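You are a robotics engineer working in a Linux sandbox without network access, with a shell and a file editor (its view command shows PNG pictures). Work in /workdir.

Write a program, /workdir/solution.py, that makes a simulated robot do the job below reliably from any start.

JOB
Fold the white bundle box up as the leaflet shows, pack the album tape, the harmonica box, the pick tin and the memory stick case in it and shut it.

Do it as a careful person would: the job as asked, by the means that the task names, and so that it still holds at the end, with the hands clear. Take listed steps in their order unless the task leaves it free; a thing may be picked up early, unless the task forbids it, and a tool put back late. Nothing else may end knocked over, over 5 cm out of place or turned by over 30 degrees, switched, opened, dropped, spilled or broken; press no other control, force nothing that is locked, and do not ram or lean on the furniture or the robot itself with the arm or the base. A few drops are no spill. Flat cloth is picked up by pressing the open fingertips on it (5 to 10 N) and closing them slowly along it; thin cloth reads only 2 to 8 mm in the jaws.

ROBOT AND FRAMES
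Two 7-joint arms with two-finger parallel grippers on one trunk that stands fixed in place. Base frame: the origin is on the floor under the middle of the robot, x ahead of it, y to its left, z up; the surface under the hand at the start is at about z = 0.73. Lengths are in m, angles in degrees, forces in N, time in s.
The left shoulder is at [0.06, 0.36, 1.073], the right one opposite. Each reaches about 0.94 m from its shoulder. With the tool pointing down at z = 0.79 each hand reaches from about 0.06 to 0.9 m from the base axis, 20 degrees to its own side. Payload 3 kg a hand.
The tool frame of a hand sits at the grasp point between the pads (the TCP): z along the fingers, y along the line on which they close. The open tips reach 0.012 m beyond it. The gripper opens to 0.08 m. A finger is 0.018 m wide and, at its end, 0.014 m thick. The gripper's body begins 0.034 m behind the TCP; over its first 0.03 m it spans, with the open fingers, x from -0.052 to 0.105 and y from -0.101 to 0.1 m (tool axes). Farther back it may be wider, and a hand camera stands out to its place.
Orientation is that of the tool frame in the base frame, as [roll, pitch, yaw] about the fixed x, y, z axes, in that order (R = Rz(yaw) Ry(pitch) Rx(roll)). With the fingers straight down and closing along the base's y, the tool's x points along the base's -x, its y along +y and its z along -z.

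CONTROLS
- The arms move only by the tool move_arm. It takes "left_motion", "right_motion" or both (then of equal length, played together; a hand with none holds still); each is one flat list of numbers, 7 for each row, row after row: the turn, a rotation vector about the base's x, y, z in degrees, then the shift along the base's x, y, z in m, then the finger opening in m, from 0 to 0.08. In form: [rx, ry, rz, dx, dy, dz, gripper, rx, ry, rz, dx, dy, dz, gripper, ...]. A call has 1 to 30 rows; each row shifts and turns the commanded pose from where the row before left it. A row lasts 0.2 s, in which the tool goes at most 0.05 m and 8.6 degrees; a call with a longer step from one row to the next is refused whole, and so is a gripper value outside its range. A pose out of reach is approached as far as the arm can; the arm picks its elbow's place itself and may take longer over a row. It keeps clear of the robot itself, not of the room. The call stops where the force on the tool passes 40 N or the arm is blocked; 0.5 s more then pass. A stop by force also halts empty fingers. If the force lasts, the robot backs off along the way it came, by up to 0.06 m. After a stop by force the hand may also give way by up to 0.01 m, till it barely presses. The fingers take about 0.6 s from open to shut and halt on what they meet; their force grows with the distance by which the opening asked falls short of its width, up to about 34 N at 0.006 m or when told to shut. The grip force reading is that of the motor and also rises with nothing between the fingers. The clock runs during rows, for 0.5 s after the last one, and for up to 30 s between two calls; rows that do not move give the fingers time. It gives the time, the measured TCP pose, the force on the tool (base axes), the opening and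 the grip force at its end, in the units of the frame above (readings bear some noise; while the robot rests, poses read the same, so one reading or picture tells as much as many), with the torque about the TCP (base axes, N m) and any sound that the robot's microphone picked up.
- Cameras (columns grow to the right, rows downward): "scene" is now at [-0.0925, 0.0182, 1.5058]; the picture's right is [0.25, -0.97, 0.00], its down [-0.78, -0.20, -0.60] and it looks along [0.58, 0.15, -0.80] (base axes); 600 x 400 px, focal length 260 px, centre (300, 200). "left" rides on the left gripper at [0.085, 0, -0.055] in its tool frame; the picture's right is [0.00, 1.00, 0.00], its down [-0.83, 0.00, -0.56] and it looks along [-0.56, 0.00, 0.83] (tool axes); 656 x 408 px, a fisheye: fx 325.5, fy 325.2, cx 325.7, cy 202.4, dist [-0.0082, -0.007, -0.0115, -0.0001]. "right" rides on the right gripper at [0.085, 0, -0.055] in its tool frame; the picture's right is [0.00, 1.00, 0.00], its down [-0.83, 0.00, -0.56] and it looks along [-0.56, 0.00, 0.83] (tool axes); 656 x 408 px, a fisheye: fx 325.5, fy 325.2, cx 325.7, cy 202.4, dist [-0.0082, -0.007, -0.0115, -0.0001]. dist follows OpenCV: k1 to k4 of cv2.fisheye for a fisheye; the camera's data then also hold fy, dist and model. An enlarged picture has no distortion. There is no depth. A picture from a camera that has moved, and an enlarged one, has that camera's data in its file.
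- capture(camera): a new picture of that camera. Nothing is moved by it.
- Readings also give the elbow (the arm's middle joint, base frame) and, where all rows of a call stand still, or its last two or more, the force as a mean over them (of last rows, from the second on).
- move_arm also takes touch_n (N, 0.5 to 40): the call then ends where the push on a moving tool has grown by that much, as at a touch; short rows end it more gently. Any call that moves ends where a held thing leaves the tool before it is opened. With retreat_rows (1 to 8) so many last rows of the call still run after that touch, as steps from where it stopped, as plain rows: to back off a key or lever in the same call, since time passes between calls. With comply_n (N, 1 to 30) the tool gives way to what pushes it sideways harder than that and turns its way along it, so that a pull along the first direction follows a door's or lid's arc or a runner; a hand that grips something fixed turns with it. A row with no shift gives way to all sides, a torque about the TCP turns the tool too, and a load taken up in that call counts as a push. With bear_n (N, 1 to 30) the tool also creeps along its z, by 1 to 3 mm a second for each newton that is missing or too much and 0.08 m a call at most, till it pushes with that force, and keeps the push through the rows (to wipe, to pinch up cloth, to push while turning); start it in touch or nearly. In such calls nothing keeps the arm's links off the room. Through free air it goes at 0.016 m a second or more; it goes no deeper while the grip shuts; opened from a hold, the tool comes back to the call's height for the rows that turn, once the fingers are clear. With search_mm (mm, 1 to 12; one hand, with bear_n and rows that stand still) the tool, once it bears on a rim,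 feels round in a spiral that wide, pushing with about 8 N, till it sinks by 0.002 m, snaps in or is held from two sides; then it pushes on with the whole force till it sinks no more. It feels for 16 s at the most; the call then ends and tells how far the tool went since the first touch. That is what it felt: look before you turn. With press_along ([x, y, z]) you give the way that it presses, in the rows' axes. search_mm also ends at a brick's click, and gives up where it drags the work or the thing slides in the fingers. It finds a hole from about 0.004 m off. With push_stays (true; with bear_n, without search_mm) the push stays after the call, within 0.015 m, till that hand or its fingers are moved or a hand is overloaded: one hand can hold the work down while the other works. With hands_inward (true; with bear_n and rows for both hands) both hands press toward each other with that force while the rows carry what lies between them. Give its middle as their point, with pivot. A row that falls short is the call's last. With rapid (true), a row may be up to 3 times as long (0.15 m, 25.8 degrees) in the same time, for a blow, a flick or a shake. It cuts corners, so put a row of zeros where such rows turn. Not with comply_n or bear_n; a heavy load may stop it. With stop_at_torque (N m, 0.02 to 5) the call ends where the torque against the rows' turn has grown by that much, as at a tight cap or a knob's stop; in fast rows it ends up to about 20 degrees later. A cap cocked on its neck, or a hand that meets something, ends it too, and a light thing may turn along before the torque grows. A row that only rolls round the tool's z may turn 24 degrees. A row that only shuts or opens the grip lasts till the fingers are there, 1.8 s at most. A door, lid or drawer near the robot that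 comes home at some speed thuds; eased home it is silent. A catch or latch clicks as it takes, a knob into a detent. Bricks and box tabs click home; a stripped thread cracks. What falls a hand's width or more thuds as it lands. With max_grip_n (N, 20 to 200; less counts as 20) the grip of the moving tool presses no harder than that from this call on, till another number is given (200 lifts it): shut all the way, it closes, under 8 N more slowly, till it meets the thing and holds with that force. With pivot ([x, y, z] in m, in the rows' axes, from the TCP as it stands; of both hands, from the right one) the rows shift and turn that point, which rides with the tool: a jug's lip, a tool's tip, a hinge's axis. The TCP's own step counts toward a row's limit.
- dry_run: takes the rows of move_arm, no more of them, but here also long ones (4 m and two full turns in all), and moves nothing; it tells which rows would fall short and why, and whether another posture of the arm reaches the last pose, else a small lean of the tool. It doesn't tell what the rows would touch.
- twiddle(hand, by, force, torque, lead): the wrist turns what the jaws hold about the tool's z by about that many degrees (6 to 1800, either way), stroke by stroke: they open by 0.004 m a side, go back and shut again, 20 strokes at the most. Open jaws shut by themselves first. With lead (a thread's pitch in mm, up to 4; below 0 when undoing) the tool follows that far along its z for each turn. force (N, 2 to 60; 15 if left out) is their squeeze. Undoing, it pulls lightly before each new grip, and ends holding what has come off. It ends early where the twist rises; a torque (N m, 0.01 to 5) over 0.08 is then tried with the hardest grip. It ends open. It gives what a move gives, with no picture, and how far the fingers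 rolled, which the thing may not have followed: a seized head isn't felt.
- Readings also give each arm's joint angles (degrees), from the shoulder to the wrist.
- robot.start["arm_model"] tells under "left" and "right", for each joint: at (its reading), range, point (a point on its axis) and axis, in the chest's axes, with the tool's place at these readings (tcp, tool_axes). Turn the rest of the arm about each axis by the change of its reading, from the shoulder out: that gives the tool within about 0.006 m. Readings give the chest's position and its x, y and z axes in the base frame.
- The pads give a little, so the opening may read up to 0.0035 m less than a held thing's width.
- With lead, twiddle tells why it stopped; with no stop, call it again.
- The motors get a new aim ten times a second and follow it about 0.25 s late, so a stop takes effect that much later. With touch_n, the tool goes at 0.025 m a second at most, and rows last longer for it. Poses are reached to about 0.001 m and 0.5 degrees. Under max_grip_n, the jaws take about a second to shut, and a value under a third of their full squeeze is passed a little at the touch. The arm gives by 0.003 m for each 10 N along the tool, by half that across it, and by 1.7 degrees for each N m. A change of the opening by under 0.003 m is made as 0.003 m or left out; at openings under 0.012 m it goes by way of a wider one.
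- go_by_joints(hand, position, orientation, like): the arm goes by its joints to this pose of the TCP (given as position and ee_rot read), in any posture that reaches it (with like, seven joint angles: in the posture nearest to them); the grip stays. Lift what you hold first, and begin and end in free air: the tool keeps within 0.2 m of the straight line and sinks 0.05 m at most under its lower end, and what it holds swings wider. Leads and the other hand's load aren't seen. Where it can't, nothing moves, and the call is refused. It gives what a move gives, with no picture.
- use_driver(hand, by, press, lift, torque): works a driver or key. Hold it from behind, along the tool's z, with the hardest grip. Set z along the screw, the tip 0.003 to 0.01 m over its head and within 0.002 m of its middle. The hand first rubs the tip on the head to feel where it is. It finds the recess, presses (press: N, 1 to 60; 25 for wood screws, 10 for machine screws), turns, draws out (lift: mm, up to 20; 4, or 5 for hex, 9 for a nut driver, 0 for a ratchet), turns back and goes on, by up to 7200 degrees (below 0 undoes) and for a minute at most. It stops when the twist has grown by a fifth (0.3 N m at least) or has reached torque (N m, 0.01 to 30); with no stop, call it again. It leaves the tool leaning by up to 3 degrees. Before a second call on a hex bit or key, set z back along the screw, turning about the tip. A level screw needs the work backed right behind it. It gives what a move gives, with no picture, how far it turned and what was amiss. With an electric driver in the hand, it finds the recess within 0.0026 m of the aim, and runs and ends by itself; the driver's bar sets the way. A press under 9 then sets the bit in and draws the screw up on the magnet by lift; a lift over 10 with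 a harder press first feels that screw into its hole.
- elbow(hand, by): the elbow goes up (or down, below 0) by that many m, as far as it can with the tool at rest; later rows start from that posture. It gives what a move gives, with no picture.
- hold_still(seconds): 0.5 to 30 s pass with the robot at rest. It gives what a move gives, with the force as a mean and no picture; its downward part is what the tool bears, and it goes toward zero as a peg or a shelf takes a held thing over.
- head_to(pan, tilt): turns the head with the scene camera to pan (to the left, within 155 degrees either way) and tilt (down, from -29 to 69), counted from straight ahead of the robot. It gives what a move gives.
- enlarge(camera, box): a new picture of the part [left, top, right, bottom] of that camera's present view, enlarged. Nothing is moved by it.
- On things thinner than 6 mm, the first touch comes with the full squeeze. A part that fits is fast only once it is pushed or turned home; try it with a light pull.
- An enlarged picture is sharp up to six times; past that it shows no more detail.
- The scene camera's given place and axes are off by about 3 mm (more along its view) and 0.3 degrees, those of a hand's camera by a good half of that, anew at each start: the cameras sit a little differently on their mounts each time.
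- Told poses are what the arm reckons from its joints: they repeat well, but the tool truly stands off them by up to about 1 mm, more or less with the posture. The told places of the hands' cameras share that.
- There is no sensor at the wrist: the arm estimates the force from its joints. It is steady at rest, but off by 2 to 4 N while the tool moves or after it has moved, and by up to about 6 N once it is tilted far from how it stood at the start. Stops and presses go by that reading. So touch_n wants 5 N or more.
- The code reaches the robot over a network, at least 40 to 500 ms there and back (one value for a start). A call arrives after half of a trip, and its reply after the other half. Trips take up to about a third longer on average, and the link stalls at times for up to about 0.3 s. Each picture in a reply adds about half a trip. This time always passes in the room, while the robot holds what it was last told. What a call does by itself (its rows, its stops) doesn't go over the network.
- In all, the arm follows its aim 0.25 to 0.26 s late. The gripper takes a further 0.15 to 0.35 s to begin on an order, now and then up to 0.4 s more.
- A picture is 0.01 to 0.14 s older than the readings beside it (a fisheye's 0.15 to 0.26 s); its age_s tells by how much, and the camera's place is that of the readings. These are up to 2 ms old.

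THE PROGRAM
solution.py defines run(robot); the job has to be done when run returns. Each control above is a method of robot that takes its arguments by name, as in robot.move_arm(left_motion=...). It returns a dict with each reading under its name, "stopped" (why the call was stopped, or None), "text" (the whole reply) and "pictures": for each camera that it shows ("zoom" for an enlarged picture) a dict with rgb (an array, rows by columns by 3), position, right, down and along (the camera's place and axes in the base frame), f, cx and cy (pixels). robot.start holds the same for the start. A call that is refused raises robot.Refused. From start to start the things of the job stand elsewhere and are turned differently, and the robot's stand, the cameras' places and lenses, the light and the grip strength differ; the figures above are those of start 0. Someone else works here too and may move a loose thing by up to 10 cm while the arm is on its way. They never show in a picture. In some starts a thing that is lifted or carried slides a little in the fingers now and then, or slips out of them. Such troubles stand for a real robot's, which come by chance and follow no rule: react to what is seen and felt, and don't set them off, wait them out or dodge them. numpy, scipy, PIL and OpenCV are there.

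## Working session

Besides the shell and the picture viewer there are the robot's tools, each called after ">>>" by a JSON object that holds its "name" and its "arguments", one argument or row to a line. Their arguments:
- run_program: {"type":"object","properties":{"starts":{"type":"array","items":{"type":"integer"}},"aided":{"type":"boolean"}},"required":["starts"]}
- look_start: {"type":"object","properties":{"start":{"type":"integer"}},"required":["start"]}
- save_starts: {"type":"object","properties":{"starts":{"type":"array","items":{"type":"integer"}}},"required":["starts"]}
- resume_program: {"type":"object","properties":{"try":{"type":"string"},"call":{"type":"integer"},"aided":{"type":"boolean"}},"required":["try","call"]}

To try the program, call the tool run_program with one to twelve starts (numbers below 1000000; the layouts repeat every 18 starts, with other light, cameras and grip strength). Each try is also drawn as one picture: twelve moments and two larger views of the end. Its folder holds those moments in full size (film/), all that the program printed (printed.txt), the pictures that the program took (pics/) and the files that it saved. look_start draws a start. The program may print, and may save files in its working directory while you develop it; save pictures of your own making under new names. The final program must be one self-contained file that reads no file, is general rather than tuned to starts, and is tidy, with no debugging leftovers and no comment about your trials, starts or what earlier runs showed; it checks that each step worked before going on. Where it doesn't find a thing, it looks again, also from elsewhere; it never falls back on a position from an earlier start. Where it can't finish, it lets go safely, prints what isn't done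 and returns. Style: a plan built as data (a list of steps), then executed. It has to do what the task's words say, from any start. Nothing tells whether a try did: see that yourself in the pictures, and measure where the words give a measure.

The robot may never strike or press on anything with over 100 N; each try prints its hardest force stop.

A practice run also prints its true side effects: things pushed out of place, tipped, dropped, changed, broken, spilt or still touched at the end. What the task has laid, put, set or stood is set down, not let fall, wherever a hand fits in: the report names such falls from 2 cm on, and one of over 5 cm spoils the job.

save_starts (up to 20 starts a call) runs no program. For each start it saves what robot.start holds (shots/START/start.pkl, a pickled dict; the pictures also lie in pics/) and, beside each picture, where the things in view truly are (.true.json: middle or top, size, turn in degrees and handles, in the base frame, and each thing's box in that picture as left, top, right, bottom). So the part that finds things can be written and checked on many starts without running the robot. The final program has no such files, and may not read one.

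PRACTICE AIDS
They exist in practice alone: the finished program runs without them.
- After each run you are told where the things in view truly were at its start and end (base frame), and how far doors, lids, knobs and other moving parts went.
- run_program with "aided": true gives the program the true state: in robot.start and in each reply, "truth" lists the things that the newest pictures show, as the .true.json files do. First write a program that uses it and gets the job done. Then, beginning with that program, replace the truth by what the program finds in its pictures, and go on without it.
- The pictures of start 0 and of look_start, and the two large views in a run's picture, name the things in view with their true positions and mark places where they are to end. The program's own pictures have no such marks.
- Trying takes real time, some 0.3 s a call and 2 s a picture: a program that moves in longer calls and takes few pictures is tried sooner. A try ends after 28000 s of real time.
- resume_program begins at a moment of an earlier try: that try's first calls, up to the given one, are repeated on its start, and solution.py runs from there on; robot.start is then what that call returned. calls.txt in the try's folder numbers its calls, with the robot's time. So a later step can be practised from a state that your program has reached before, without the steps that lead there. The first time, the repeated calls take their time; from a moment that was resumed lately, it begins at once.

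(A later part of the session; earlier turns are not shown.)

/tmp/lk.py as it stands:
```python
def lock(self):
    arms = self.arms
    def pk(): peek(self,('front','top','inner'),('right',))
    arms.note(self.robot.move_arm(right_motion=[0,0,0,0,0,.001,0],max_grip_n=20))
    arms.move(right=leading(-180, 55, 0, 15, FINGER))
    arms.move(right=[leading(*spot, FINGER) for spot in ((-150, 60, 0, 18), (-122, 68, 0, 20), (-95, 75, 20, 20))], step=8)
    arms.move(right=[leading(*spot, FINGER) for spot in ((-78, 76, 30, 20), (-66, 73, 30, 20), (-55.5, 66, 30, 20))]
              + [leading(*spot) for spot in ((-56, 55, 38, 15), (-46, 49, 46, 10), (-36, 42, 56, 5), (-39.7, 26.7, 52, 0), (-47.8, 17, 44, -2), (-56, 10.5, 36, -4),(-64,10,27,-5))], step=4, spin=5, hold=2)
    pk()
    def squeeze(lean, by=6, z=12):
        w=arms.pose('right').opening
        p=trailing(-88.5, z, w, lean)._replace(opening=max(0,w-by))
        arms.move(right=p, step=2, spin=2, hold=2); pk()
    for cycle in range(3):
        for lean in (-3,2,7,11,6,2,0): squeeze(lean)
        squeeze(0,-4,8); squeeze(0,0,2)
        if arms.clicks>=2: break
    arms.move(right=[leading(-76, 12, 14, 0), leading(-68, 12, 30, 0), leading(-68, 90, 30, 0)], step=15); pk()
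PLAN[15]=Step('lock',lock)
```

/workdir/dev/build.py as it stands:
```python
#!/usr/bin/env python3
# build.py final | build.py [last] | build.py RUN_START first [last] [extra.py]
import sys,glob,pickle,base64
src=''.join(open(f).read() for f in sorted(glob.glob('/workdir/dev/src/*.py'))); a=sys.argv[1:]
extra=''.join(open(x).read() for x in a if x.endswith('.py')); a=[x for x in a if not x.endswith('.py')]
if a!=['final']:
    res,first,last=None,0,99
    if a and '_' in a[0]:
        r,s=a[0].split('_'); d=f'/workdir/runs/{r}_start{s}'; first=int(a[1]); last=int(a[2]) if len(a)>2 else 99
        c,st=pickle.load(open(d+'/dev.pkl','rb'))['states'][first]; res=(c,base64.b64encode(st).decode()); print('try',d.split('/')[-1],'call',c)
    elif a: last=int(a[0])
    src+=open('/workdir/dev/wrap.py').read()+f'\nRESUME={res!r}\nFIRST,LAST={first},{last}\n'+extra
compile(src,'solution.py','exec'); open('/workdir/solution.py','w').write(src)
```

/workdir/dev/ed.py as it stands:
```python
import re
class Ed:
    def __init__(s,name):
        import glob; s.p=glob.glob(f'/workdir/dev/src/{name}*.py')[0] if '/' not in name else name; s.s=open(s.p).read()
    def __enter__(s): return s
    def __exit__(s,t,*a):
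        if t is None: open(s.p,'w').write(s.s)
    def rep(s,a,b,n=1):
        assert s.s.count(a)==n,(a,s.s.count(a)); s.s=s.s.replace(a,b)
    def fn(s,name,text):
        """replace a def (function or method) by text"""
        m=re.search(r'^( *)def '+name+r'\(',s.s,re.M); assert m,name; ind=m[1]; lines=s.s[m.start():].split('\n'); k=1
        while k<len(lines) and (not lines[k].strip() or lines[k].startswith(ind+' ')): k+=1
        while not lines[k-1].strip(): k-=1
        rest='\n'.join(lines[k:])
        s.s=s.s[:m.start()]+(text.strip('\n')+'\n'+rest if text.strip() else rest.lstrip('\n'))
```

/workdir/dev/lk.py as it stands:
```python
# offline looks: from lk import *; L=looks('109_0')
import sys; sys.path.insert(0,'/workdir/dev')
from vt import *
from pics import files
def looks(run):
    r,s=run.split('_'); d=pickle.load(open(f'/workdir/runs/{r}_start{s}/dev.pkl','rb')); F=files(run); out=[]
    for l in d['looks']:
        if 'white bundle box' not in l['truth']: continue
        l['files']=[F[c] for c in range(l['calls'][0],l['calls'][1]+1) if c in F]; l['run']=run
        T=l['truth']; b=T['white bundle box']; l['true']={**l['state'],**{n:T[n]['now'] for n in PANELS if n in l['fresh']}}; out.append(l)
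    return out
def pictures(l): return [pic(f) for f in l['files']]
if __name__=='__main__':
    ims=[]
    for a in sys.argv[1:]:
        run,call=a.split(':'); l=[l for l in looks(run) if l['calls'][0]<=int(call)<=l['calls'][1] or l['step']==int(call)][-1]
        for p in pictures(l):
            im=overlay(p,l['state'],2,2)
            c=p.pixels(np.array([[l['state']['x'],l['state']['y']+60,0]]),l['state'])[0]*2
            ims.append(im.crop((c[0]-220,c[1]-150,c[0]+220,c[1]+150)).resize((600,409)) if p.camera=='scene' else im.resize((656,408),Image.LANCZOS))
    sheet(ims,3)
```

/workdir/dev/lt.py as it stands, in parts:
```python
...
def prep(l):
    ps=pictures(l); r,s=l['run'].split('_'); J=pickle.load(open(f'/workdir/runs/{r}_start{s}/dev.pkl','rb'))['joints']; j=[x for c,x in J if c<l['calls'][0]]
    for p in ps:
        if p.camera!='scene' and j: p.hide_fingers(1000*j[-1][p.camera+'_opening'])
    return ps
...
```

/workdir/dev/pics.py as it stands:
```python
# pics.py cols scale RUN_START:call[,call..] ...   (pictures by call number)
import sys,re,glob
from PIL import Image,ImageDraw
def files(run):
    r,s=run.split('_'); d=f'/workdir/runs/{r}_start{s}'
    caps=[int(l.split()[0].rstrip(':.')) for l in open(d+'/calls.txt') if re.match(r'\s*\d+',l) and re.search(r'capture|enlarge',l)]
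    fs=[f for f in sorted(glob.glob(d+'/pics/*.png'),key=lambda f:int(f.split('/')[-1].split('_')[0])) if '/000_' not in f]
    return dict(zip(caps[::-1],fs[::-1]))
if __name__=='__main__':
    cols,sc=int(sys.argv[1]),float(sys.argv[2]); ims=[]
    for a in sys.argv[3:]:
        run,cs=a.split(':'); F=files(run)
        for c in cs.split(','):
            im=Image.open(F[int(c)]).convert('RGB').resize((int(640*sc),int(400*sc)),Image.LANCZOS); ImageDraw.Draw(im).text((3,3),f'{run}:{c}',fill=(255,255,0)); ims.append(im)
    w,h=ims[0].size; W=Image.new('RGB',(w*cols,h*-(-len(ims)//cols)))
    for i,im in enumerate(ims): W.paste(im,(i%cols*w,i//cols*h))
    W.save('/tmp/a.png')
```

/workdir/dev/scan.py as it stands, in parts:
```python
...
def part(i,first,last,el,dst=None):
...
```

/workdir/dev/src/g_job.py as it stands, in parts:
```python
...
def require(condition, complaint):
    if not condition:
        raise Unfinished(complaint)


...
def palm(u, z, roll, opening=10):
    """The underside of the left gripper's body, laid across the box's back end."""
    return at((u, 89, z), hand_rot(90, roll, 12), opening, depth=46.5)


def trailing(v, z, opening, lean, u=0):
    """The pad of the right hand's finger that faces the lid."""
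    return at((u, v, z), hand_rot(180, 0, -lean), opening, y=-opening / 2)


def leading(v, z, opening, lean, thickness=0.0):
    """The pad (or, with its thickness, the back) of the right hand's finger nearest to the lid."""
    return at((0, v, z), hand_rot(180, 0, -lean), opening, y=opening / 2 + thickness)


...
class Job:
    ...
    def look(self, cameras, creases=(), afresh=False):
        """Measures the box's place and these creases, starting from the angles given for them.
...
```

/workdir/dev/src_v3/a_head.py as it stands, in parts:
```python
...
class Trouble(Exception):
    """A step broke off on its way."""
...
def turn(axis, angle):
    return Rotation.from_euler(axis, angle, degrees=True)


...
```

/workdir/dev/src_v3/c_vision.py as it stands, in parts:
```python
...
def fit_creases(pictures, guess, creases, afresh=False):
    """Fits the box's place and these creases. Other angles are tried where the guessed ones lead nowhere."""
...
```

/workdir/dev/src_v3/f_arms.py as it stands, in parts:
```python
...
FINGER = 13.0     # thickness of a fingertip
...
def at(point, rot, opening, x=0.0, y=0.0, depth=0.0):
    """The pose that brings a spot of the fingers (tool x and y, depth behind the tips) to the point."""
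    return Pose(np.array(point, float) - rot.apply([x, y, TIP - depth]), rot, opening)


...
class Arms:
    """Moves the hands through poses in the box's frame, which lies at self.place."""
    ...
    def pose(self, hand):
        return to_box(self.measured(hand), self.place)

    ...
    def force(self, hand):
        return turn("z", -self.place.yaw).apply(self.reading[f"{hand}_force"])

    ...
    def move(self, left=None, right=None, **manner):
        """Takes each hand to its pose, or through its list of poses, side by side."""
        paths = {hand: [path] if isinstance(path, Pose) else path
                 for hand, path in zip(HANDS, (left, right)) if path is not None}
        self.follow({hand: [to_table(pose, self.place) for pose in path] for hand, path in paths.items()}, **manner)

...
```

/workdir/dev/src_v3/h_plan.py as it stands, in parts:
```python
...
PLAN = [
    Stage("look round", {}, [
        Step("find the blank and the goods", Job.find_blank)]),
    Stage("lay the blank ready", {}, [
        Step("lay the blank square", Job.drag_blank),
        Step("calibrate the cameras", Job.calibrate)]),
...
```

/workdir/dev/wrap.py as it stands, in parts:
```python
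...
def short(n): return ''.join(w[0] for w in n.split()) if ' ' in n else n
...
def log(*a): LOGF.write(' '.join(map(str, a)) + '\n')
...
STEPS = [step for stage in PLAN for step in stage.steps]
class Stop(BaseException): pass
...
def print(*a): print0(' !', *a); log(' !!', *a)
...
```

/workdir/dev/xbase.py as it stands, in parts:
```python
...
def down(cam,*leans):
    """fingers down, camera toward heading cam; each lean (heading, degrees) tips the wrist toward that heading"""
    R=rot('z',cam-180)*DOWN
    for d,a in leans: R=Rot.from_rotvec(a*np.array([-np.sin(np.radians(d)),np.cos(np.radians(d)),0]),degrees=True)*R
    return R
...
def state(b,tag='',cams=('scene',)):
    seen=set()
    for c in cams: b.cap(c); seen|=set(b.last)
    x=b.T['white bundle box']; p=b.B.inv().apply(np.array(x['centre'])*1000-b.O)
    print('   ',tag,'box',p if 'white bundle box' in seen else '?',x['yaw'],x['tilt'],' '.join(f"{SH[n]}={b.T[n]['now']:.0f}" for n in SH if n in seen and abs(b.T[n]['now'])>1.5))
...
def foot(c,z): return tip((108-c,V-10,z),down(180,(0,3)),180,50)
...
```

```bash
cd /workdir/dev; cat src/c_vision.py
```

```text
# ---------------------------------------------------------------- seeing

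CAMERAS = ("scene", "left", "right")
MOUNT = ("right", "down", "along", "pitch", "pan", "roll")


def mount_spreads(cameras):
    """How far each camera may sit off its told place, in shift and turn."""
    return {(camera, key): spread * (1 if camera == "scene" else 0.6)
            for camera in cameras for key, spread in zip(MOUNT, (3, 3, 5, 0.3, 0.3, 0.3))}


class Picture:
    """A white-balanced picture with its camera. A state may correct the camera's mount."""

    def __init__(self, camera, data, white=None):
        self.camera, self.data = camera, data
        rgb = np.asarray(data["rgb"], np.float32)
        if white is None:
            darkest, brightest = rgb.min(2), rgb.max(2)
            usable = (brightest < 250) & (darkest > 0.55 * brightest)
            white = rgb[usable & (darkest >= np.percentile(darkest[usable], 85))].mean(0)
        self.white, self.rgb = white, rgb * np.float32(200 / white)

    def hide_fingers(self, opening):
        """Blacks out the part of a hand camera's picture that the fingers take up."""
        outline = np.array([(0, 282), (58, 282), (140, 410), (0, 410)]) + (1.4 * opening - 2, 0)
        for sign in (1, -1):
            cv2.fillConvexPoly(self.rgb, np.int32(outline * (sign, 1) + (self.data["cx"], 0)), 0)

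    def mount(self, state):
        error = np.array([state.get((self.camera, key), 0.0) for key in MOUNT])
        axes = np.array([self.data[key] for key in MOUNT[:3]])
        eye = 1000 * np.array(self.data["position"]) - (0, 0, TABLE_Z) + error[:3] @ axes
        return eye, cv2.Rodrigues(np.radians(error[3:]))[0] @ axes

    def pixels(self, points, state):
        eye, axes = self.mount(state)
        local, data = (points - eye) @ axes.T, self.data
        if data.get("model") == "fisheye":
            radius = np.hypot(local[..., 0], local[..., 1]) + 1e-9
            angle = np.minimum(np.arctan2(radius, local[..., 2]), 1.3)
            scale = angle * np.polyval([*data["dist"][::-1], 1], angle ** 2) / radius
        else:
            scale = 1 / np.maximum(local[..., 2], 1e-3)
        focal = np.array([data["f"], data.get("fy", data["f"])])
        return local[..., :2] * scale[..., None] * focal + (data["cx"] - 0.5, data["cy"] - 0.5)

    def colours(self, pixels):
        """Colours at the pixels; black outside the picture."""
        flat = pixels.astype(np.float32).reshape(len(pixels), -1, 2)
        return cv2.remap(self.rgb, flat, None, cv2.INTER_LINEAR).reshape(*pixels.shape[:-1], 3)


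def greenness(rgb):
    return (rgb[..., 1] - np.maximum(rgb[..., 0], rgb[..., 2] - 4)) / (rgb.sum(-1) + 20)


def brownness(rgb):
    return (rgb[..., 0] - rgb[..., 2]) / (rgb.sum(-1) + 20)


def is_table(rgb):
    return greenness(rgb) > 0.04


def is_card(rgb):
    return (rgb.min(-1) > 100) & (np.ptp(rgb, axis=-1) < 0.2 * rgb.max(-1))


def visible_marks(picture, state):
    """The marks that lie on the box's outline and those on cut edges that face the camera.

    Gives for each its number, its offset across the card and the way out of the box or edge.
    """
    placed = placed_panels(state)
    points, along, outward, up, cut = edge_marks(placed)
    eye = picture.mount(state)[0]
    view = unit(points - eye)
    across = unit(np.cross(along, view))
    outline = []
    for face in (1, -1):
        out = across * np.sign(dot(across, outward + face * up))[:, None]
        rim = points + face * up * CARD / 2
        index = np.flatnonzero(dot(view, outward) * dot(view, face * up) < 0)
        for gap in (1.5, 6):
            index = index[np.isinf(first_hits(placed, eye, rim[index] + gap * out[index]))]
        outline.append((index, np.full(len(index), face * CARD / 2), out[index]))
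    index = np.flatnonzero(cut & (dot(view, outward) < -0.5))
    index = index[first_hits(placed, eye, points[index] + outward[index]) > 1]
    return [np.concatenate(part) for part in zip(*outline)], (index, np.zeros(len(index)), across[index])


def mark_places(marks, index, offset):
    return marks[0][index] + offset[:, None] * marks[3][index]


def find_outline(profiles, _, allowed):
    """The step from card to table on each profile, and whether there is a clear one."""
    green = ndimage.uniform_filter1d(np.clip(greenness(profiles), 0, 0.09), 4, axis=1)
    inner, outer = np.roll(green, 2, 1), np.roll(green, -3, 1)
    lit = np.roll(profiles.min(2), 3, 1) > 45
    step = (outer - inner) * allowed * lit * (inner < 0.04) * (outer > 0.04)
    rows, best = np.arange(len(profiles))[:, None], step.argmax(1)
    window = np.clip(best[:, None] + np.arange(-4, 4), 0, profiles.shape[1] - 1)
    red = profiles[rows, window, 0]
    contrast = red[:, 1] - red[:, -1]
    share = np.clip((red - red[:, -1:]) / np.maximum(contrast, 1)[:, None], 0, 1)
    share[:, 0] = 1
    place = np.where(contrast > 30, window[:, 0] - 0.5 + share.sum(1), best)
    return place, step.max(1) > 0.03


def find_cut_edge(profiles, widths, allowed):
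    """The middle of the brown strip on each profile, and whether there is a clear one."""
    brown = ndimage.gaussian_filter1d(np.clip(brownness(profiles), 0, 0.25), 0.8, axis=1)
    rows, steps = np.arange(len(profiles))[:, None], np.arange(profiles.shape[1])

    def beside(share, more):
        distance = np.rint(widths * share + more).astype(int)[:, None]
        return [brown[rows, np.clip(steps + way * distance, 0, steps[-1])] for way in (1, -1)]

    ridge = ((brown + sum(beside(0.3, 0))) / 3 - np.maximum(*beside(0.5, 2.5))) * allowed
    best = ridge.argmax(1)
    weight = np.maximum(ridge - 0.5 * ridge.max(1, keepdims=True), 0) * (abs(steps - best[:, None]) < 7)
    return (weight @ steps) / (weight.sum(1) + 1e-9), (ridge.max(1) > 0.035) & (widths > 2)


Edges = namedtuple("Edges", "picture index offset normal pixel scale")
PLACE_SPREADS = {"x": 10, "y": 10, "yaw": 3}


class Fit(namedtuple("Fit", "state doubt agreeing conflicting")):
    """A state, how uncertain its fitted entries are, and how many edge points agree or conflict with it."""

    @property
    def merit(self):
        return self.agreeing - 2 * self.conflicting

    @property
    def convincing(self):
        return self.agreeing > 70 and self.conflicting <= 12


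def measure_edges(picture, state, reach):
    """Looks for the box's edges within reach (mm) of where the state puts them."""
    marks, found = edge_marks(placed_panels(state)), []
    steps = np.arange(-48, 49)
    for (index, offset, out), finder in zip(visible_marks(picture, state), (find_outline, find_cut_edge)):
        if not len(index):
            continue
        points = mark_places(marks, index, offset)
        pixel = picture.pixels(points, state)
        along, across, thick = (picture.pixels(points + way, state) - pixel
                                for way in (marks[1][index], out, CARD * marks[3][index]))
        normal = unit(along[:, ::-1] * (1, -1))
        normal *= np.sign(dot(normal, across))[:, None]
        scale = dot(normal, across)
        line = pixel[:, None] + steps[:, None] * normal[:, None]
        colours = np.array([picture.colours(line + k * along[:, None]) for k in np.arange(-3, 3.1, 0.75)])
        inside = ndimage.minimum_filter1d(colours.sum(3).min(0), 9, axis=1) > 12
        allowed = inside & (abs(steps) <= np.clip(reach * scale, 3, 40)[:, None])
        place, clear = finder(colours.mean(0), abs(dot(normal, thick)), allowed)
        pixel = pixel + (place + steps[0])[:, None] * normal
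        found.append(Edges(picture, *(a[clear] for a in (index, offset, normal, pixel, scale))))
    return found


def conflicts(picture, state):
    """How many points just inside the box's outline show the table or the room's floor instead of card."""
    index, offset, out = visible_marks(picture, state)[0]
    points = mark_places(edge_marks(placed_panels(state)), index, offset) - 4 * out
    colours = picture.colours(picture.pixels(points, state)) if len(index) else np.zeros((0, 3))
    return (is_table(colours) | (brownness(colours) > 0.27)).sum()


def fit_box(pictures, guess, spreads, reach=12):
    """Fits the state's entries named in spreads to the pictures."""
    keys, prior = list(spreads), np.array(list(spreads.values()), float)
    start = np.array([guess.get(key, 0.0) for key in keys])
    values = start.copy()

    def misses(values, found):
        state = {**guess, **dict(zip(keys, values))}
        marks = edge_marks(placed_panels(state))
        return np.concatenate([[]] + [
            dot(e.picture.pixels(mark_places(marks, e.index, e.offset), state) - e.pixel, e.normal)
            / (0.5 + 0.3 * e.scale) for e in found])

    for near in np.geomspace(reach, 2, 5):
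        state = {**guess, **dict(zip(keys, values))}
        found = [edges for picture in pictures for edges in measure_edges(picture, state, near)]
        miss = misses(values, found)
        slopes = np.array([(misses(values + 0.01 * step, found) - miss) / 0.01 for step in np.eye(len(keys))]).T
        change = np.zeros(len(keys))
        for width in np.geomspace(2 * near, near / 2, 8):
            weights = 0.25 / (1 + ((miss + slopes @ change) / width) ** 2) ** 2
            information = slopes.T * weights @ slopes + np.diag(prior ** -2)
            change = -np.linalg.solve(information, slopes.T @ (weights * miss) + (values - start) / prior ** 2)
        values = values + change
    state, doubt = {**guess, **dict(zip(keys, values))}, np.diag(np.linalg.inv(information)) ** 0.5
    return Fit(state, dict(zip(keys, doubt)), (abs(miss + slopes @ change) < 1.2).sum(),
               sum(conflicts(picture, state) for picture in pictures))


def fit_creases(pictures, guess, creases, afresh=False):
    """Fits the box's place and these creases. Other angles are tried where the guessed ones lead nowhere."""
    spreads = {**PLACE_SPREADS, **dict.fromkeys(creases, 15)}
    fit = fit_box(pictures, guess, spreads)
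    for name in [*creases] * (2 if afresh else 1):
        if afresh or fit.doubt[name] > 3 or fit.conflicting > 12 or abs(fit.state[name] - guess[name]) > 15:
            for angle in range(0, 101, 20):
                other = fit_box(pictures, {**fit.state, name: angle}, spreads)
                if other.merit > fit.merit + 10 and other.doubt[name] < 2.5:
                    fit = other
    return fit


GRID = 4.0
GRID_X, GRID_Y = np.arange(100, 1000, GRID), np.arange(-600, 1000, GRID)


def top_view(picture, state):
    """The picture laid on the table's plane, with x down the rows and y along them."""
    x, y = np.meshgrid(GRID_X, GRID_Y, indexing="ij")
    return picture.colours(picture.pixels(np.dstack([x, y, 0 * x]), state))


def search_box(picture, guess, span, yaws):
    """Searches round the guess for the place where card lies inside the outline and table outside."""
    view, (index, offset, out) = top_view(picture, guess), visible_marks(picture, guess)[0]
    eye, middle = picture.mount(guess)[0], np.array([guess["x"], guess["y"]])
    points = mark_places(edge_marks(placed_panels(guess)), index, offset)[::2]
    shifts = np.stack(np.meshgrid(*[np.arange(-span, span + 1, 8)] * 2), -1).reshape(-1, 1, 2)
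    masks, best, place = ((-7, is_card(view)), (7, is_table(view))), 0, guess
    for yaw in yaws if len(points) else ():
        score = 0
        for gap, mask in masks:
            ray = points + gap * out[::2] - eye
            shadow = (eye - ray * eye[2] / ray[:, 2:])[:, :2] - middle
            places = shadow @ turn("z", yaw).as_matrix()[:2, :2].T + middle + shifts
            cells = np.clip(np.rint((places - (GRID_X[0], GRID_Y[0])) / GRID), 0, np.array(mask.shape) - 1)
            score = score + mask[tuple(cells.astype(int).transpose(2, 0, 1))] / 2
        score = (score ** 2).mean(1)
        if score.max() > best:
            x, y = middle + shifts[score.argmax(), 0]
            best, place = score.max(), {**guess, "x": x, "y": y, "yaw": guess["yaw"] + yaw}
    return place


def seek_box(pictures, guess, span, turn_span, spreads):
    """Searches one picture after the other for a box that may lie far from the guess."""
    fits = []
    for picture in pictures:
        rough = search_box(picture, guess, span, np.arange(-turn_span, turn_span + 1, 4))
        fits.append(fit_box(pictures, search_box(picture, rough, 24, (-3, 0, 3)), spreads, 20))
        if fits[-1].convincing:
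            break
    return max(fits, key=lambda fit: fit.merit)
```

```bash
cd /workdir/dev; cat > /tmp/x_peek.py <<'EOF'

def peek(job, tag):
    spy = job.robot; spy.fresh = set(); time.sleep(.3)
    for c in ('scene',): spy.capture(camera=c)
    a = job.arms
    log('PEEK', tag, *[f'{short(n)}={spy.T[n]["now"]:.0f}{"" if n in spy.fresh else "?"}' for n in ('front', 'top', 'inner') if n in spy.T], a.force('right'))
def override(k, f):
    old = STEPS[k]; STEPS[k] = old._replace(action=f)
    for st in PLAN:
        for i, s in enumerate(st.steps):
            if s is old: st.steps[i] = STEPS[k]
EOF
cat > /tmp/x_r1.py <<'EOF'

def raise_front(self):
    arms = self.arms
    arms.move(right=[trailing(-205, 90, 80, 3), trailing(-203, 8, 80, 3)])
    arms.move(right=[trailing(v, z, 80, 3) for v, z in (
        (-200, -0.5), (-188, -0.5), (-186, 12), (-179.5, 24), (-170, 33))], step=3, hold=1)
    peek(self, 'pass1')
    arms.move(right=[trailing(-186, 24, 80, 3), trailing(-200, 10, 80, 8), trailing(-200, 2.5, 80, 10)], step=6)
    peek(self, 'released')
    for spot in ((-190, 3, 80, 12), (-186, 8, 80, 20), (-181, 18, 80, 25), (-172, 32, 80, 28), (-155, 48, 80, 28), (-130, 62, 70, 20), (-108, 68, 45, 10)):
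        arms.move(right=trailing(*spot), step=4, spin=4); peek(self, spot)
    arms.move(right=[trailing(-150, 75, 45, 10), trailing(-170, 100, 30, 10), leading(-180, 100, 0, 10, FINGER)])
    self.look(["right", "scene"], {"front": 31, "inner": 17}); peek(self, 'end'); raise Stop()
override(15, raise_front)
EOF
python3 build.py 138_228 15 15 /tmp/x_peek.py /tmp/x_r1.py
```

```text
try 138_start228 call 130
```

>>> {"name": "resume_program", "arguments": {
  "try": "138_start228",
  "call": 130,
  "aided": true
}}

```text
start 228: the program ran to its end; ended at 246 s after 26 calls; force stops 0; side effects: bundle is still touched; bundle back is still touched; bundle right back ear is still touched; bundle left back ear is still touched; picture: runs/139_start228/film.png
truly, at the start (base frame, m): white bundle box middle [0.576, 0.251, 0.731], turned 30.0 degrees; album tape middle [0.553, -0.226, 0.773], turned -174.0 degrees; white bundle box inside top [0.575, 0.253, 0.733], turned 30.0 degrees; harmonica box middle [0.543, -0.136, 0.751], turned -174.0 degrees; pick tin middle [0.585, -0.047, 0.748], turned -174.0 degrees; memory stick case middle [0.49, -0.056, 0.747], turned -174.0 degrees; bundle goods board middle [0.543, -0.131, 0.742], turned -174.0 degrees; white bundle box left back ear middle [0.406, 0.282, 0.731], turned to 0.0 degrees (shut 90.0, open 0.0); white bundle box back wall middle [0.52, 0.348, 0.731], turned to -0.0 degrees (shut 90.0, open 0.0); white bundle box left side middle [0.461, 0.185, 0.731], turned to 0.0 degrees (shut 90.0, open 0.0); white bundle box left lid wing middle [0.359, 0.383, 0.731], turned to 0.0 degrees (shut 90.0, open 0.0); white bundle box lid middle [0.467, 0.441, 0.731], turned to -0.0 degrees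 (shut 90.0, open 0.0); white bundle box right back ear middle [0.635, 0.414, 0.731], turned to 0.0 degrees (shut 90.0, open 0.0); white bundle box left front ear middle [0.518, 0.088, 0.731], turned to -0.0 degrees (shut 90.0, open 0.0); white bundle box front wall middle [0.632, 0.154, 0.731], turned to -0.0 degrees (shut 90.0, open 0.0); white bundle box right side middle [0.69, 0.317, 0.731], turned to 0.0 degrees (shut 90.0, open 0.0)
truly, at the end (base frame, m): white bundle box middle [0.534, 0.266, 0.731], turned 3.0 degrees; album tape middle [0.553, -0.226, 0.773], turned -174.0 degrees; white bundle box inside top [0.534, 0.268, 0.733], turned 3.0 degrees; harmonica box middle [0.543, -0.136, 0.751], turned -174.0 degrees; pick tin middle [0.585, -0.047, 0.748], turned -174.0 degrees; memory stick case middle [0.49, -0.056, 0.747], turned -174.0 degrees; white bundle box back wall middle [0.528, 0.378, 0.731], turned to 0.1 degrees (shut 90.0, open 0.0); white bundle box left back ear middle [0.452, 0.346, 0.757], turned to 88.3 degrees (shut 90.0, open 0.0); white bundle box inner wall middle [0.542, 0.111, 0.774], turned to 11.0 degrees (shut 90.0, open 0.0); white bundle box right back ear middle [0.608, 0.354, 0.757], turned to 89.1 degrees (shut 90.0, open 0.0); white bundle box wall top middle [0.541, 0.131, 0.754], turned to 11.3 degrees (shut 90.0, open 0.0); white bundle box left side middle [0.428, 0.261, 0.757], turned to 89.8 degrees (shut 90.0, open 0.0); white bundle box front wall middle [0.54, 0.156, 0.742], turned to 24.1 degrees (shut 90.0, open 0.0); white bundle box lid middle [0.523, 0.485, 0.732], turned to -0.1 degrees (shut 90.0, open 0.0); white bundle box right side middle [0.641, 0.272, 0.757], turned to 89.2 degrees (shut 90.0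, open 0.0); white bundle box left front ear middle [0.461, 0.18, 0.757], turned to 92.2 degrees (shut 90.0, open 0.0)
truly, parts that move: white bundle box left back ear turns from 90 (shut) to 0 (open) degrees: 0 at the start, -12.1 to 158.2 on the way, 88.3 at the end; white bundle box back wall turns from 90 (shut) to 0 (open) degrees: -0 at the start, -0 to 0.6 on the way, 0.1 at the end; white bundle box left side turns from 90 (shut) to 0 (open) degrees: 0 at the start, -0.1 to 141.7 on the way, 89.8 at the end; white bundle box left lid wing turns from 90 (shut) to 0 (open) degrees: 0 at the start, 0 to 0.2 on the way, 0.2 at the end; white bundle box lid turns from 90 (shut) to 0 (open) degrees: -0 at the start, -0.1 to -0 on the way, -0.1 at the end; white bundle box right back ear turns from 90 (shut) to 0 (open) degrees: 0 at the start, -2.9 to 163 on the way, 89.1 at the end; white bundle box left front ear turns from 90 (shut) to 0 (open) degrees: -0 at the start, -11.9 to 172 on the way, 92.2 at the end; white bundle box front wall turns from 90 (shut) to 0 (open) degrees: -0 at the start, -0.1 to 55 on the way, 24.1 at the end
END ns=90 fs=89 nfe=92 ffe=92 nbe=88 fbe=89 front=24 top=11 inner=11 back=0 lid=-0
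```

```bash
cd /workdir/dev; grep -E "PEEK|LOOK" ../runs/139_start228/log.txt | cut -c1-200; cat lk3.py; head -30 sim.py
```

```text
PEEK pass1 front=-0 top=19 inner=24 [  0.6 -13.3   8.6]
PEEK released front=1 top=5 inner=8 [ 2.1 -0.6  3.1]
PEEK (-190, 3, 80, 12) front=1 top=5 inner=8 [1.5 0.1 3.4]
PEEK (-186, 8, 80, 20) front=1 top=6 inner=8 [ 0.4 -0.9  3.4]
PEEK (-181, 18, 80, 25) front=2 top=10 inner=13 [-2.2 -6.   1.5]
PEEK (-172, 32, 80, 28) front=9 top=14 inner=17 [ 1.5 -5.8  2. ]
PEEK (-155, 48, 80, 28) front=14 top=22 inner=25 [-2.3 -6.   2. ]
PEEK (-130, 62, 70, 20) front=34 top=26 inner=25 [ 1.1 -5.9  4.4]
PEEK (-108, 68, 45, 10) front=55 top=26 inner=23 [ 1.2 -5.8  6.2]
   LOOK n165-0 d0.4 2s 152 err -0.6 -2.1 yaw 2.7/3 (nbe 83/88) front=27~2/24 (top 0/11) inner=18~3/11
PEEK end front=24 top=11 inner=11 [ 0.5 -0.7  0.3]
from lk import *
from lt import prep
ims=[]
for a in sys.argv[1:]:
    run,step,cam,x0=a.split(':'); l=[l for l in looks(run) if l['step']==int(step)][0]; ps=prep(l); f=fit_creases(ps,l['guess'],l['creases'])
    for p in ps:
        if p.camera[0] in cam:
            for st in (l['true'],f.state): ims.append(overlay(p,st,3,3).crop((3*int(x0),0,3*int(x0)+500,900)))
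sheet(ims,4)
# offline kinematic check of the plan:  sim.py [layouts] [first step] [last step]
import sys,glob,pickle
sys.path.insert(0,'/workdir/dev')
import kin as K
for f in sorted(glob.glob('/workdir/dev/src/*.py')): exec(compile(open(f).read(),f,'exec'))
np.set_printoptions(precision=0,suppress=True,linewidth=200)
LAY=pickle.load(open('/workdir/dev/layouts.pkl','rb'))
PLAN=[st for stage in PLAN for st in stage.steps]
class Refused(Exception): pass
class Fake:
    Refused=Refused
    def __init__(s,i):
        s.start=pickle.load(open(f'/workdir/shots/{i}/start.pkl','rb')); s.t=0; s.i=i
        s.q={h:np.array(s.start[h+'_joint angles']) for h in HANDS}; s.g={h:80. for h in HANDS}
        s.cmd={h:(1000*np.array(s.start[h+'_position']),turn('xyz',s.start[h+'_ee_rot'])) for h in HANDS}
        s.table,_,T=LAY[i]; s.T=T; lf=T.get('box leaflet')
        s.leaf=(np.array(lf['centre'][:2])*1000,lf['yaw']+90) if lf else (np.array([s.table[2]+108,LAY[i][1][1]+50]),0)
        s.wall=s.table[1] if i!=8 else 770; s.reset(); s.goods=[n for n in('album tape','harmonica box','pick tin','memory stick case')]
    def reset(s): s.w={}
    def rec(s,k,v,info=''):
        if k not in s.w or v<s.w[k][0]: s.w[k]=(v,info)
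    def check(s):
        S={h:K.spheres(h,s.q[h],s.g[h]) for h in HANDS}
        A={h:np.vstack([v for k,v in S[h].items() if k not in('base','sh','upper')]) for h in HANDS}
        d=np.linalg.norm(A['left'][:,None,:3]-A['right'][None,:,:3],axis=2)-A['left'][:,None,3]-A['right'][None,:,3]
        if d.min()<s.w.get('gap',(1e9,))[0]: s.rec('gap',d.min(),'/'.join(K.gap(S['left'],S['right'])[1:]) if d.min()<30 else '')
        g=K.gap({k:S['left'][k] for k in('base','sh','upper')},{k:v for k,v in S['right'].items() if k not in('base','sh','upper','fingers')}); s.rec('sh',g[0],g[1]+'/'+g[2]); g=K.gap({'base':S['left']['base']},{k:S['right'][k] for k in('body','cam','l7')}); s.rec('base',g[0],g[2])
        for h in HANDS:
            a=A[h]; l=turn('z',-s.leaf[1]).apply(a[:,:3]-(*s.leaf[0],730))
            z=np.clip(l[:,2],0,265); front=-96.5+z*96.5/265*1.0
```

```bash
cd /workdir/dev; python3 - <<'EOF'
from ed import Ed
with Ed('g_') as e:
    e.rep('''    def raise_front(self):
        arms = self.arms
''','''    def raise_front(self):
        """Kinks the front wall's free edge off the table, and then carries it up on an arc about the wall's foot."""
        arms = self.arms
''')
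    e.rep('''            (-190, 3, 80, 12), (-186, 8, 80, 20), (-181, 18, 80, 25), (-172, 32, 80, 28), (-155, 48, 80, 28),
            (-130, 62, 70, 20), (-108, 68, 45, 10))], step=4, spin=4, hold=2)
''','''            (-190, 3, 80, 12), (-186, 8, 80, 20), (-181, 18, 80, 25), (-173, 35, 80, 28), (-159, 56, 80, 28),
            (-138, 75, 70, 20), (-115, 86, 55, 12), (-98, 89, 45, 6))], step=4, spin=4, hold=2)
''')
    e.rep('''trailing(-170, 100, 30, 10), leading(-180, 100, 0, 10, FINGER)])''','''trailing(-170, 100, 30, 10), leading(-186, 100, 0, 10, FINGER)])''')
    e.rep('''arms.move(right=leading(-180, 55, 0, 15, FINGER))''','''arms.move(right=leading(-186, 44, 0, 15, FINGER))''')
    e.rep('''            (-150, 60, 0, 18), (-122''','''            (-150, 57, 0, 18), (-122''')
    e.rep('''            squeeze(lean)
            if lean == 0''','''            squeeze(lean)
            if arms.pose("right").opening < 5:
                raise Trouble("the front wall is not between the fingers")
            if lean == 0''')
    e.rep('''        require(arms.clicks, "the tabs do not click home")
''','''        require(arms.clicks, "the tabs do not click home")
        self.box.update(front=90, top=90, inner=90)
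''')
    e.rep('''        self.box.update(top=88, inner=92)
''','')
    e.rep('''        """Lays the left gripper's body on the back ears, which holds both sides upright and the box down."""''',
          '''        """Lays the left gripper's body on the back ears, which holds both sides upright and the box down.

        That the sides stand is felt by how low the body rests, and then looked at.
        """''')
    e.rep('''        self.look(["right", "scene"], {"far side": 90, "near side": 90})
''','''        if arms.pose("left").point[2] < palm(-1, 53, 0).point[2] and arms.force("left")[2] > 10:
            self.box.update({"far side": 90, "near side": 90})
        self.look(["right", "scene"], {"far side": 90, "near side": 90})
''')
with Ed('h_') as e:
    e.rep('''its goal is already met. A stage is begun anew when one of its steps breaks off.''','''its goal is already met. A stage is begun anew when one of its steps breaks off; the creases of
# its goals and its loose ones are then measured again.''')
    e.rep('''"what goal steps")''','''"what goal steps loose", defaults=[()])''')
    e.rep('''Job.lock_tabs)]),''','''Job.lock_tabs)], loose=("far side", "near side", "inner")),''')
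    e.rep('''{"front": 18}''','''{"front": 22}''')
    e.rep('''for name in part.goal}
''','''for name in part.goal}.union(stage.loose)
''')
EOF
cat lk.py lt.py | head -70; python3 - <<'EOF'
import glob
for f in sorted(glob.glob('/workdir/dev/src/*.py')): exec(open(f).read())
print(palm(-1,53,0).point, palm(-1,43,0).point)
EOF
```

```text
# offline looks: from lk import *; L=looks('109_0')
import sys; sys.path.insert(0,'/workdir/dev')
from vt import *
from pics import files
def looks(run):
    r,s=run.split('_'); d=pickle.load(open(f'/workdir/runs/{r}_start{s}/dev.pkl','rb')); F=files(run); out=[]
    for l in d['looks']:
        if 'white bundle box' not in l['truth']: continue
        l['files']=[F[c] for c in range(l['calls'][0],l['calls'][1]+1) if c in F]; l['run']=run
        T=l['truth']; b=T['white bundle box']; l['true']={**l['state'],**{n:T[n]['now'] for n in PANELS if n in l['fresh']}}; out.append(l)
    return out
def pictures(l): return [pic(f) for f in l['files']]
if __name__=='__main__':
    ims=[]
    for a in sys.argv[1:]:
        run,call=a.split(':'); l=[l for l in looks(run) if l['calls'][0]<=int(call)<=l['calls'][1] or l['step']==int(call)][-1]
        for p in pictures(l):
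            im=overlay(p,l['state'],2,2)
            c=p.pixels(np.array([[l['state']['x'],l['state']['y']+60,0]]),l['state'])[0]*2
            ims.append(im.crop((c[0]-220,c[1]-150,c[0]+220,c[1]+150)).resize((600,409)) if p.camera=='scene' else im.resize((656,408),Image.LANCZOS))
    sheet(ims,3)
# lt.py [-a] RUN_START ... : redo the looks offline
from lk import *
def short(n): return ''.join(w[0] for w in n.split()) if ' ' in n else n
def prep(l):
    ps=pictures(l); r,s=l['run'].split('_'); J=pickle.load(open(f'/workdir/runs/{r}_start{s}/dev.pkl','rb'))['joints']; j=[x for c,x in J if c<l['calls'][0]]
    for p in ps:
        if p.camera!='scene' and j: p.hide_fingers(1000*j[-1][p.camera+'_opening'])
    return ps
def redo(l):
    t0=time.process_time(); f=fit_creases(prep(l),l['guess'],l['creases']); T=l['truth']; b=T['white bundle box']
    e=turn('z',-f.state['yaw']).apply([f.state['x']-1000*b['centre'][0],f.state['y']-1000*b['centre'][1],0]); bad=np.hypot(*e[:2])>4 and 'white bundle box' in l['fresh'] or abs(f.state['yaw']-b['yaw'])>1.5 or f.conflicting>12
    s=f"{l['run']} {l['step']} n{f.agreeing}-{f.conflicting} e{e[:2]} y{f.state['yaw']-b['yaw']:.1f} {time.process_time()-t0:.0f}s"
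    for n in l['creases']:
        t=T[n]['now'] if n in l['fresh'] else np.nan; s+=f" {short(n)}={f.state[n]:.0f}~{f.doubt[n]:.0f}/{t:.0f}"; bad|=abs(t-f.state[n])>5 and f.doubt[n]<6 and not (l['step']==35 and n=='lid' and t>88 and f.state[n]>88) or abs(t-f.state[n])>9 and l['step']!=35
    return bad,s,f.agreeing,f.conflicting
if __name__=='__main__':
    from multiprocessing import Pool
    L=[l for a in sys.argv[1:] if a!='-a' for l in looks(a)]; R=Pool(2).map(redo,L)
    for bad,s,*_ in R:
        if bad or '-a' in sys.argv: print(s)
    print(len(R),'looks; agreeing pct',np.percentile([r[2] for r in R],[0,5,50]),'conflicts',np.percentile([r[3] for r in R],[50,90,100]))
[-1.         81.93100251 19.74298158] [-1.         81.93100251  9.74298158]
```

```bash
cd /workdir/dev; export OMP_NUM_THREADS=1; cat > /tmp/af.py <<'EOF'
import sys; sys.path.insert(0,'/workdir/dev')
from lt import *
def go(a):
    run,call=a; l=[l for l in looks(run) if l['calls'][0]<=call<=l['calls'][1]][0]; cs=sorted(set(l['creases'])|{'far side','near side','inner'}); t0=time.process_time()
    f=fit_creases(prep(l),l['guess'],cs,True); T=l['truth']; b=T['white bundle box']
    e=turn('z',-f.state['yaw']).apply([f.state['x']-1000*b['centre'][0],f.state['y']-1000*b['centre'][1],0])
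    return f"{run} n{f.agreeing}-{f.conflicting} e{e[:2].round(1)} {time.process_time()-t0:.0f}s "+' '.join(f"{short(n)}={f.state[n]:.0f}~{f.doubt[n]:.0f}/{T[n]['now']:.0f}" for n in cs)+f" top {T['top']['now']:.0f}"
from multiprocessing import Pool
for s in Pool(2).map(go,[('138_228',341),('138_228',562),('138_228',783),('138_246',153)]): print(s)
EOF
python3 /tmp/af.py; cat > /tmp/x_r2.py <<'EOF'

move0 = Arms.move
def move(arms, *a, **k):
    move0(arms, *a, **k)
    if SPY.job.stepno in (15, 16) and PEEK: peek(SPY.job, SPY.calls)
Arms.move = move
PEEK = False
VERBOSE = True
EOF
python3 build.py 138_228 15 17 /tmp/x_peek.py /tmp/x_r2.py
```

```text
138_228 n399-0 e[ 0.2 -1.8] 37s fbe=87~2/87 ffe=91~1/92 fs=80~1/80 front=7~1/6 inner=28~2/10 nbe=87~3/85 nfe=92~1/92 ns=83~0/83 top 17
138_228 n390-0 e[ 1. -1.] 33s fbe=86~1/87 ffe=87~1/88 fs=80~1/80 front=7~1/6 inner=27~2/10 nbe=87~3/85 nfe=90~1/91 ns=83~0/83 top 17
138_228 n379-1 e[ 0.3 -2.1] 36s fbe=86~1/87 ffe=87~1/87 fs=80~1/80 front=7~1/6 inner=28~2/10 nbe=87~3/85 nfe=90~1/90 ns=83~0/83 top 17
138_246 n314-1 e[-0. -0.] 36s fbe=86~1/87 ffe=-2~1/-1 fs=81~1/80 front=0~2/-0 inner=-1~4/-0 nbe=83~15/86 nfe=-0~1/-0 ns=83~1/83 top 0
try 138_start228 call 130
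```

>>> {"name": "resume_program", "arguments": {
  "try": "138_start228",
  "call": 130,
  "aided": true
}}

```text
start 228: the program ran to its end; ended at 276 s after 29 calls; force stops 0; side effects: none; picture: runs/140_start228/film.png
truly, at the start (base frame, m): white bundle box middle [0.576, 0.251, 0.731], turned 30.0 degrees; album tape middle [0.553, -0.226, 0.773], turned -174.0 degrees; white bundle box inside top [0.575, 0.253, 0.733], turned 30.0 degrees; harmonica box middle [0.543, -0.136, 0.751], turned -174.0 degrees; pick tin middle [0.585, -0.047, 0.748], turned -174.0 degrees; memory stick case middle [0.49, -0.056, 0.747], turned -174.0 degrees; bundle goods board middle [0.543, -0.131, 0.742], turned -174.0 degrees; white bundle box left back ear middle [0.406, 0.282, 0.731], turned to 0.0 degrees (shut 90.0, open 0.0); white bundle box back wall middle [0.52, 0.348, 0.731], turned to -0.0 degrees (shut 90.0, open 0.0); white bundle box left side middle [0.461, 0.185, 0.731], turned to 0.0 degrees (shut 90.0, open 0.0); white bundle box left lid wing middle [0.359, 0.383, 0.731], turned to 0.0 degrees (shut 90.0, open 0.0); white bundle box lid middle [0.467, 0.441, 0.731], turned to -0.0 degrees (shut 90.0, open 0.0); white bundle box right back ear middle [0.635, 0.414, 0.731], turned to 0.0 degrees (shut 90.0, open 0.0); white bundle box left front ear middle [0.518, 0.088, 0.731], turned to -0.0 degrees (shut 90.0, open 0.0); white bundle box front wall middle [0.632, 0.154, 0.731], turned to -0.0 degrees (shut 90.0, open 0.0); white bundle box right side middle [0.69, 0.317, 0.731], turned to 0.0 degrees (shut 90.0, open 0.0)
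truly, at the end (base frame, m): white bundle box middle [0.534, 0.265, 0.731], turned 3.0 degrees; album tape middle [0.553, -0.226, 0.773], turned -174.0 degrees; white bundle box inside top [0.534, 0.267, 0.733], turned 3.0 degrees; harmonica box middle [0.543, -0.136, 0.751], turned -174.0 degrees; pick tin middle [0.585, -0.047, 0.748], turned -174.0 degrees; memory stick case middle [0.49, -0.056, 0.747], turned -174.0 degrees; white bundle box left side middle [0.428, 0.26, 0.757], turned to 90.7 degrees (shut 90.0, open 0.0); white bundle box left front ear middle [0.462, 0.178, 0.757], turned to 89.6 degrees (shut 90.0, open 0.0); white bundle box wall top middle [0.539, 0.182, 0.782], turned to 92.1 degrees (shut 90.0, open 0.0); white bundle box left back ear middle [0.452, 0.347, 0.757], turned to 84.7 degrees (shut 90.0, open 0.0); white bundle box inner wall middle [0.539, 0.186, 0.757], turned to 87.1 degrees (shut 90.0, open 0.0); white bundle box right back ear middle [0.608, 0.354, 0.757], turned to 87.0 degrees (shut 90.0, open 0.0); white bundle box front wall middle [0.539, 0.179, 0.757], turned to 89.5 degrees (shut 90.0, open 0.0); white bundle box back wall middle [0.528, 0.377, 0.732], turned to 0.1 degrees (shut 90.0, open 0.0); white bundle box lid middle [0.523, 0.484, 0.732], turned to -0.1 degrees (shut 90.0, open 0.0); white bundle box right lid wing middle [0.644, 0.494, 0.732], turned to 0.2 degrees (shut 90.0, open 0.0)
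truly, parts that move: white bundle box left back ear turns from 90 (shut) to 0 (open) degrees: 0 at the start, 0 to 87.3 on the way, 84.7 at the end; white bundle box back wall turns from 90 (shut) to 0 (open) degrees: -0 at the start, -0 to 1.1 on the way, 0.1 at the end; white bundle box left side turns from 90 (shut) to 0 (open) degrees: 0 at the start, 0 to 90.7 on the way, 90.7 at the end; white bundle box left lid wing turns from 90 (shut) to 0 (open) degrees: 0 at the start, 0 to 0 on the way, 0 at the end; white bundle box lid turns from 90 (shut) to 0 (open) degrees: -0 at the start, -0.1 to -0 on the way, -0.1 at the end; white bundle box right back ear turns from 90 (shut) to 0 (open) degrees: 0 at the start, 0 to 89.3 on the way, 87 at the end; white bundle box left front ear turns from 90 (shut) to 0 (open) degrees: -0 at the start, -0 to 106.8 on the way, 89.6 at the end; white bundle box front wall turns from 90 (shut) to 0 (open) degrees: -0 at the start, -0.1 to 91.1 on the way, 89.5 at the end
15 236 err -0.7 -1.6 yaw 2.8/3 (nbe 83/87) front=33~1/32 (top 0/5) inner=12~3/9
16 250 
17 274 err 0.2 -0.7 yaw 2.9/3 front=88~1/90
END ns=91 fs=90 nfe=90 ffe=90 nbe=85 fbe=87 front=90 top=92 inner=87 back=0 lid=-0 fw=0
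```

```bash
cd /workdir/dev; python3 build.py 138_228 16 17 /tmp/x_peek.py /tmp/x_r2.py
```

```text
try 138_start228 call 138
```

>>> {"name": "resume_program", "arguments": {
  "try": "138_start228",
  "call": 138,
  "aided": true
}}

```text
start 228: the program ran to its end; ended at 275 s after 21 calls; force stops 0; side effects: none; picture: runs/141_start228/film.png
truly, at the start (base frame, m): white bundle box middle [0.576, 0.251, 0.731], turned 30.0 degrees; album tape middle [0.553, -0.226, 0.773], turned -174.0 degrees; white bundle box inside top [0.575, 0.253, 0.733], turned 30.0 degrees; harmonica box middle [0.543, -0.136, 0.751], turned -174.0 degrees; pick tin middle [0.585, -0.047, 0.748], turned -174.0 degrees; memory stick case middle [0.49, -0.056, 0.747], turned -174.0 degrees; bundle goods board middle [0.543, -0.131, 0.742], turned -174.0 degrees; white bundle box left back ear middle [0.406, 0.282, 0.731], turned to 0.0 degrees (shut 90.0, open 0.0); white bundle box back wall middle [0.52, 0.348, 0.731], turned to -0.0 degrees (shut 90.0, open 0.0); white bundle box left side middle [0.461, 0.185, 0.731], turned to 0.0 degrees (shut 90.0, open 0.0); white bundle box left lid wing middle [0.359, 0.383, 0.731], turned to 0.0 degrees (shut 90.0, open 0.0); white bundle box lid middle [0.467, 0.441, 0.731], turned to -0.0 degrees (shut 90.0, open 0.0); white bundle box right back ear middle [0.635, 0.414, 0.731], turned to 0.0 degrees (shut 90.0, open 0.0); white bundle box left front ear middle [0.518, 0.088, 0.731], turned to -0.0 degrees (shut 90.0, open 0.0); white bundle box front wall middle [0.632, 0.154, 0.731], turned to -0.0 degrees (shut 90.0, open 0.0); white bundle box right side middle [0.69, 0.317, 0.731], turned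 to 0.0 degrees (shut 90.0, open 0.0)
truly, at the end (base frame, m): white bundle box middle [0.534, 0.265, 0.731], turned 3.0 degrees; album tape middle [0.553, -0.226, 0.773], turned -174.0 degrees; white bundle box inside top [0.534, 0.266, 0.733], turned 3.0 degrees; harmonica box middle [0.543, -0.136, 0.751], turned -174.0 degrees; pick tin middle [0.585, -0.047, 0.748], turned -174.0 degrees; memory stick case middle [0.49, -0.056, 0.747], turned -174.0 degrees; white bundle box left side middle [0.428, 0.259, 0.757], turned to 90.1 degrees (shut 90.0, open 0.0); white bundle box left front ear middle [0.461, 0.177, 0.757], turned to 89.6 degrees (shut 90.0, open 0.0); white bundle box wall top middle [0.538, 0.181, 0.782], turned to 91.9 degrees (shut 90.0, open 0.0); white bundle box left back ear middle [0.452, 0.346, 0.757], turned to 84.8 degrees (shut 90.0, open 0.0); white bundle box inner wall middle [0.538, 0.185, 0.757], turned to 87.3 degrees (shut 90.0, open 0.0); white bundle box right back ear middle [0.608, 0.353, 0.757], turned to 86.9 degrees (shut 90.0, open 0.0); white bundle box front wall middle [0.539, 0.178, 0.757], turned to 89.4 degrees (shut 90.0, open 0.0); white bundle box back wall middle [0.528, 0.377, 0.732], turned to 0.0 degrees (shut 90.0, open 0.0); white bundle box lid middle [0.523, 0.484, 0.732], turned to -0.0 degrees (shut 90.0, open 0.0); white bundle box right lid wing middle [0.644, 0.493, 0.732], turned to 0.2 degrees (shut 90.0, open 0.0)
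truly, parts that move: white bundle box left back ear turns from 90 (shut) to 0 (open) degrees: 0 at the start, 0 to 88.6 on the way, 84.8 at the end; white bundle box back wall turns from 90 (shut) to 0 (open) degrees: -0 at the start, -0 to 0.2 on the way, 0 at the end; white bundle box left side turns from 90 (shut) to 0 (open) degrees: 0 at the start, 0 to 90.4 on the way, 90.1 at the end; white bundle box left lid wing turns from 90 (shut) to 0 (open) degrees: 0 at the start, 0 to 0 on the way, 0 at the end; white bundle box lid turns from 90 (shut) to 0 (open) degrees: -0 at the start, -0.1 to -0 on the way, -0 at the end; white bundle box right back ear turns from 90 (shut) to 0 (open) degrees: 0 at the start, 0 to 89.3 on the way, 86.9 at the end; white bundle box left front ear turns from 90 (shut) to 0 (open) degrees: -0 at the start, -0 to 92.3 on the way, 89.6 at the end; white bundle box front wall turns from 90 (shut) to 0 (open) degrees: -0 at the start, -0.1 to 90.6 on the way, 89.4 at the end
16 248 
17 273 err -0.0 -1.4 yaw 2.7/3 front=89~1/89
END ns=90 fs=90 nfe=90 ffe=90 nbe=85 fbe=87 front=89 top=92 inner=87 back=0 lid=-0 fw=0
```

```bash
cd /workdir/dev; cat > /tmp/x_inj.py <<'EOF'

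def inject(k):
    action, left = STEPS[k].action, [1]
    def f(job, *a):
        if left: left.pop(); raise Trouble('injected')
        action(job, *a)
    override(k, f)
EOF
echo "inject(16)" > /tmp/x_i16.py; echo "inject(17)" > /tmp/x_i17.py; python3 build.py 138_228 16 17 /tmp/x_peek.py /tmp/x_r2.py /tmp/x_inj.py /tmp/x_i16.py
```

```text
try 138_start228 call 138
```

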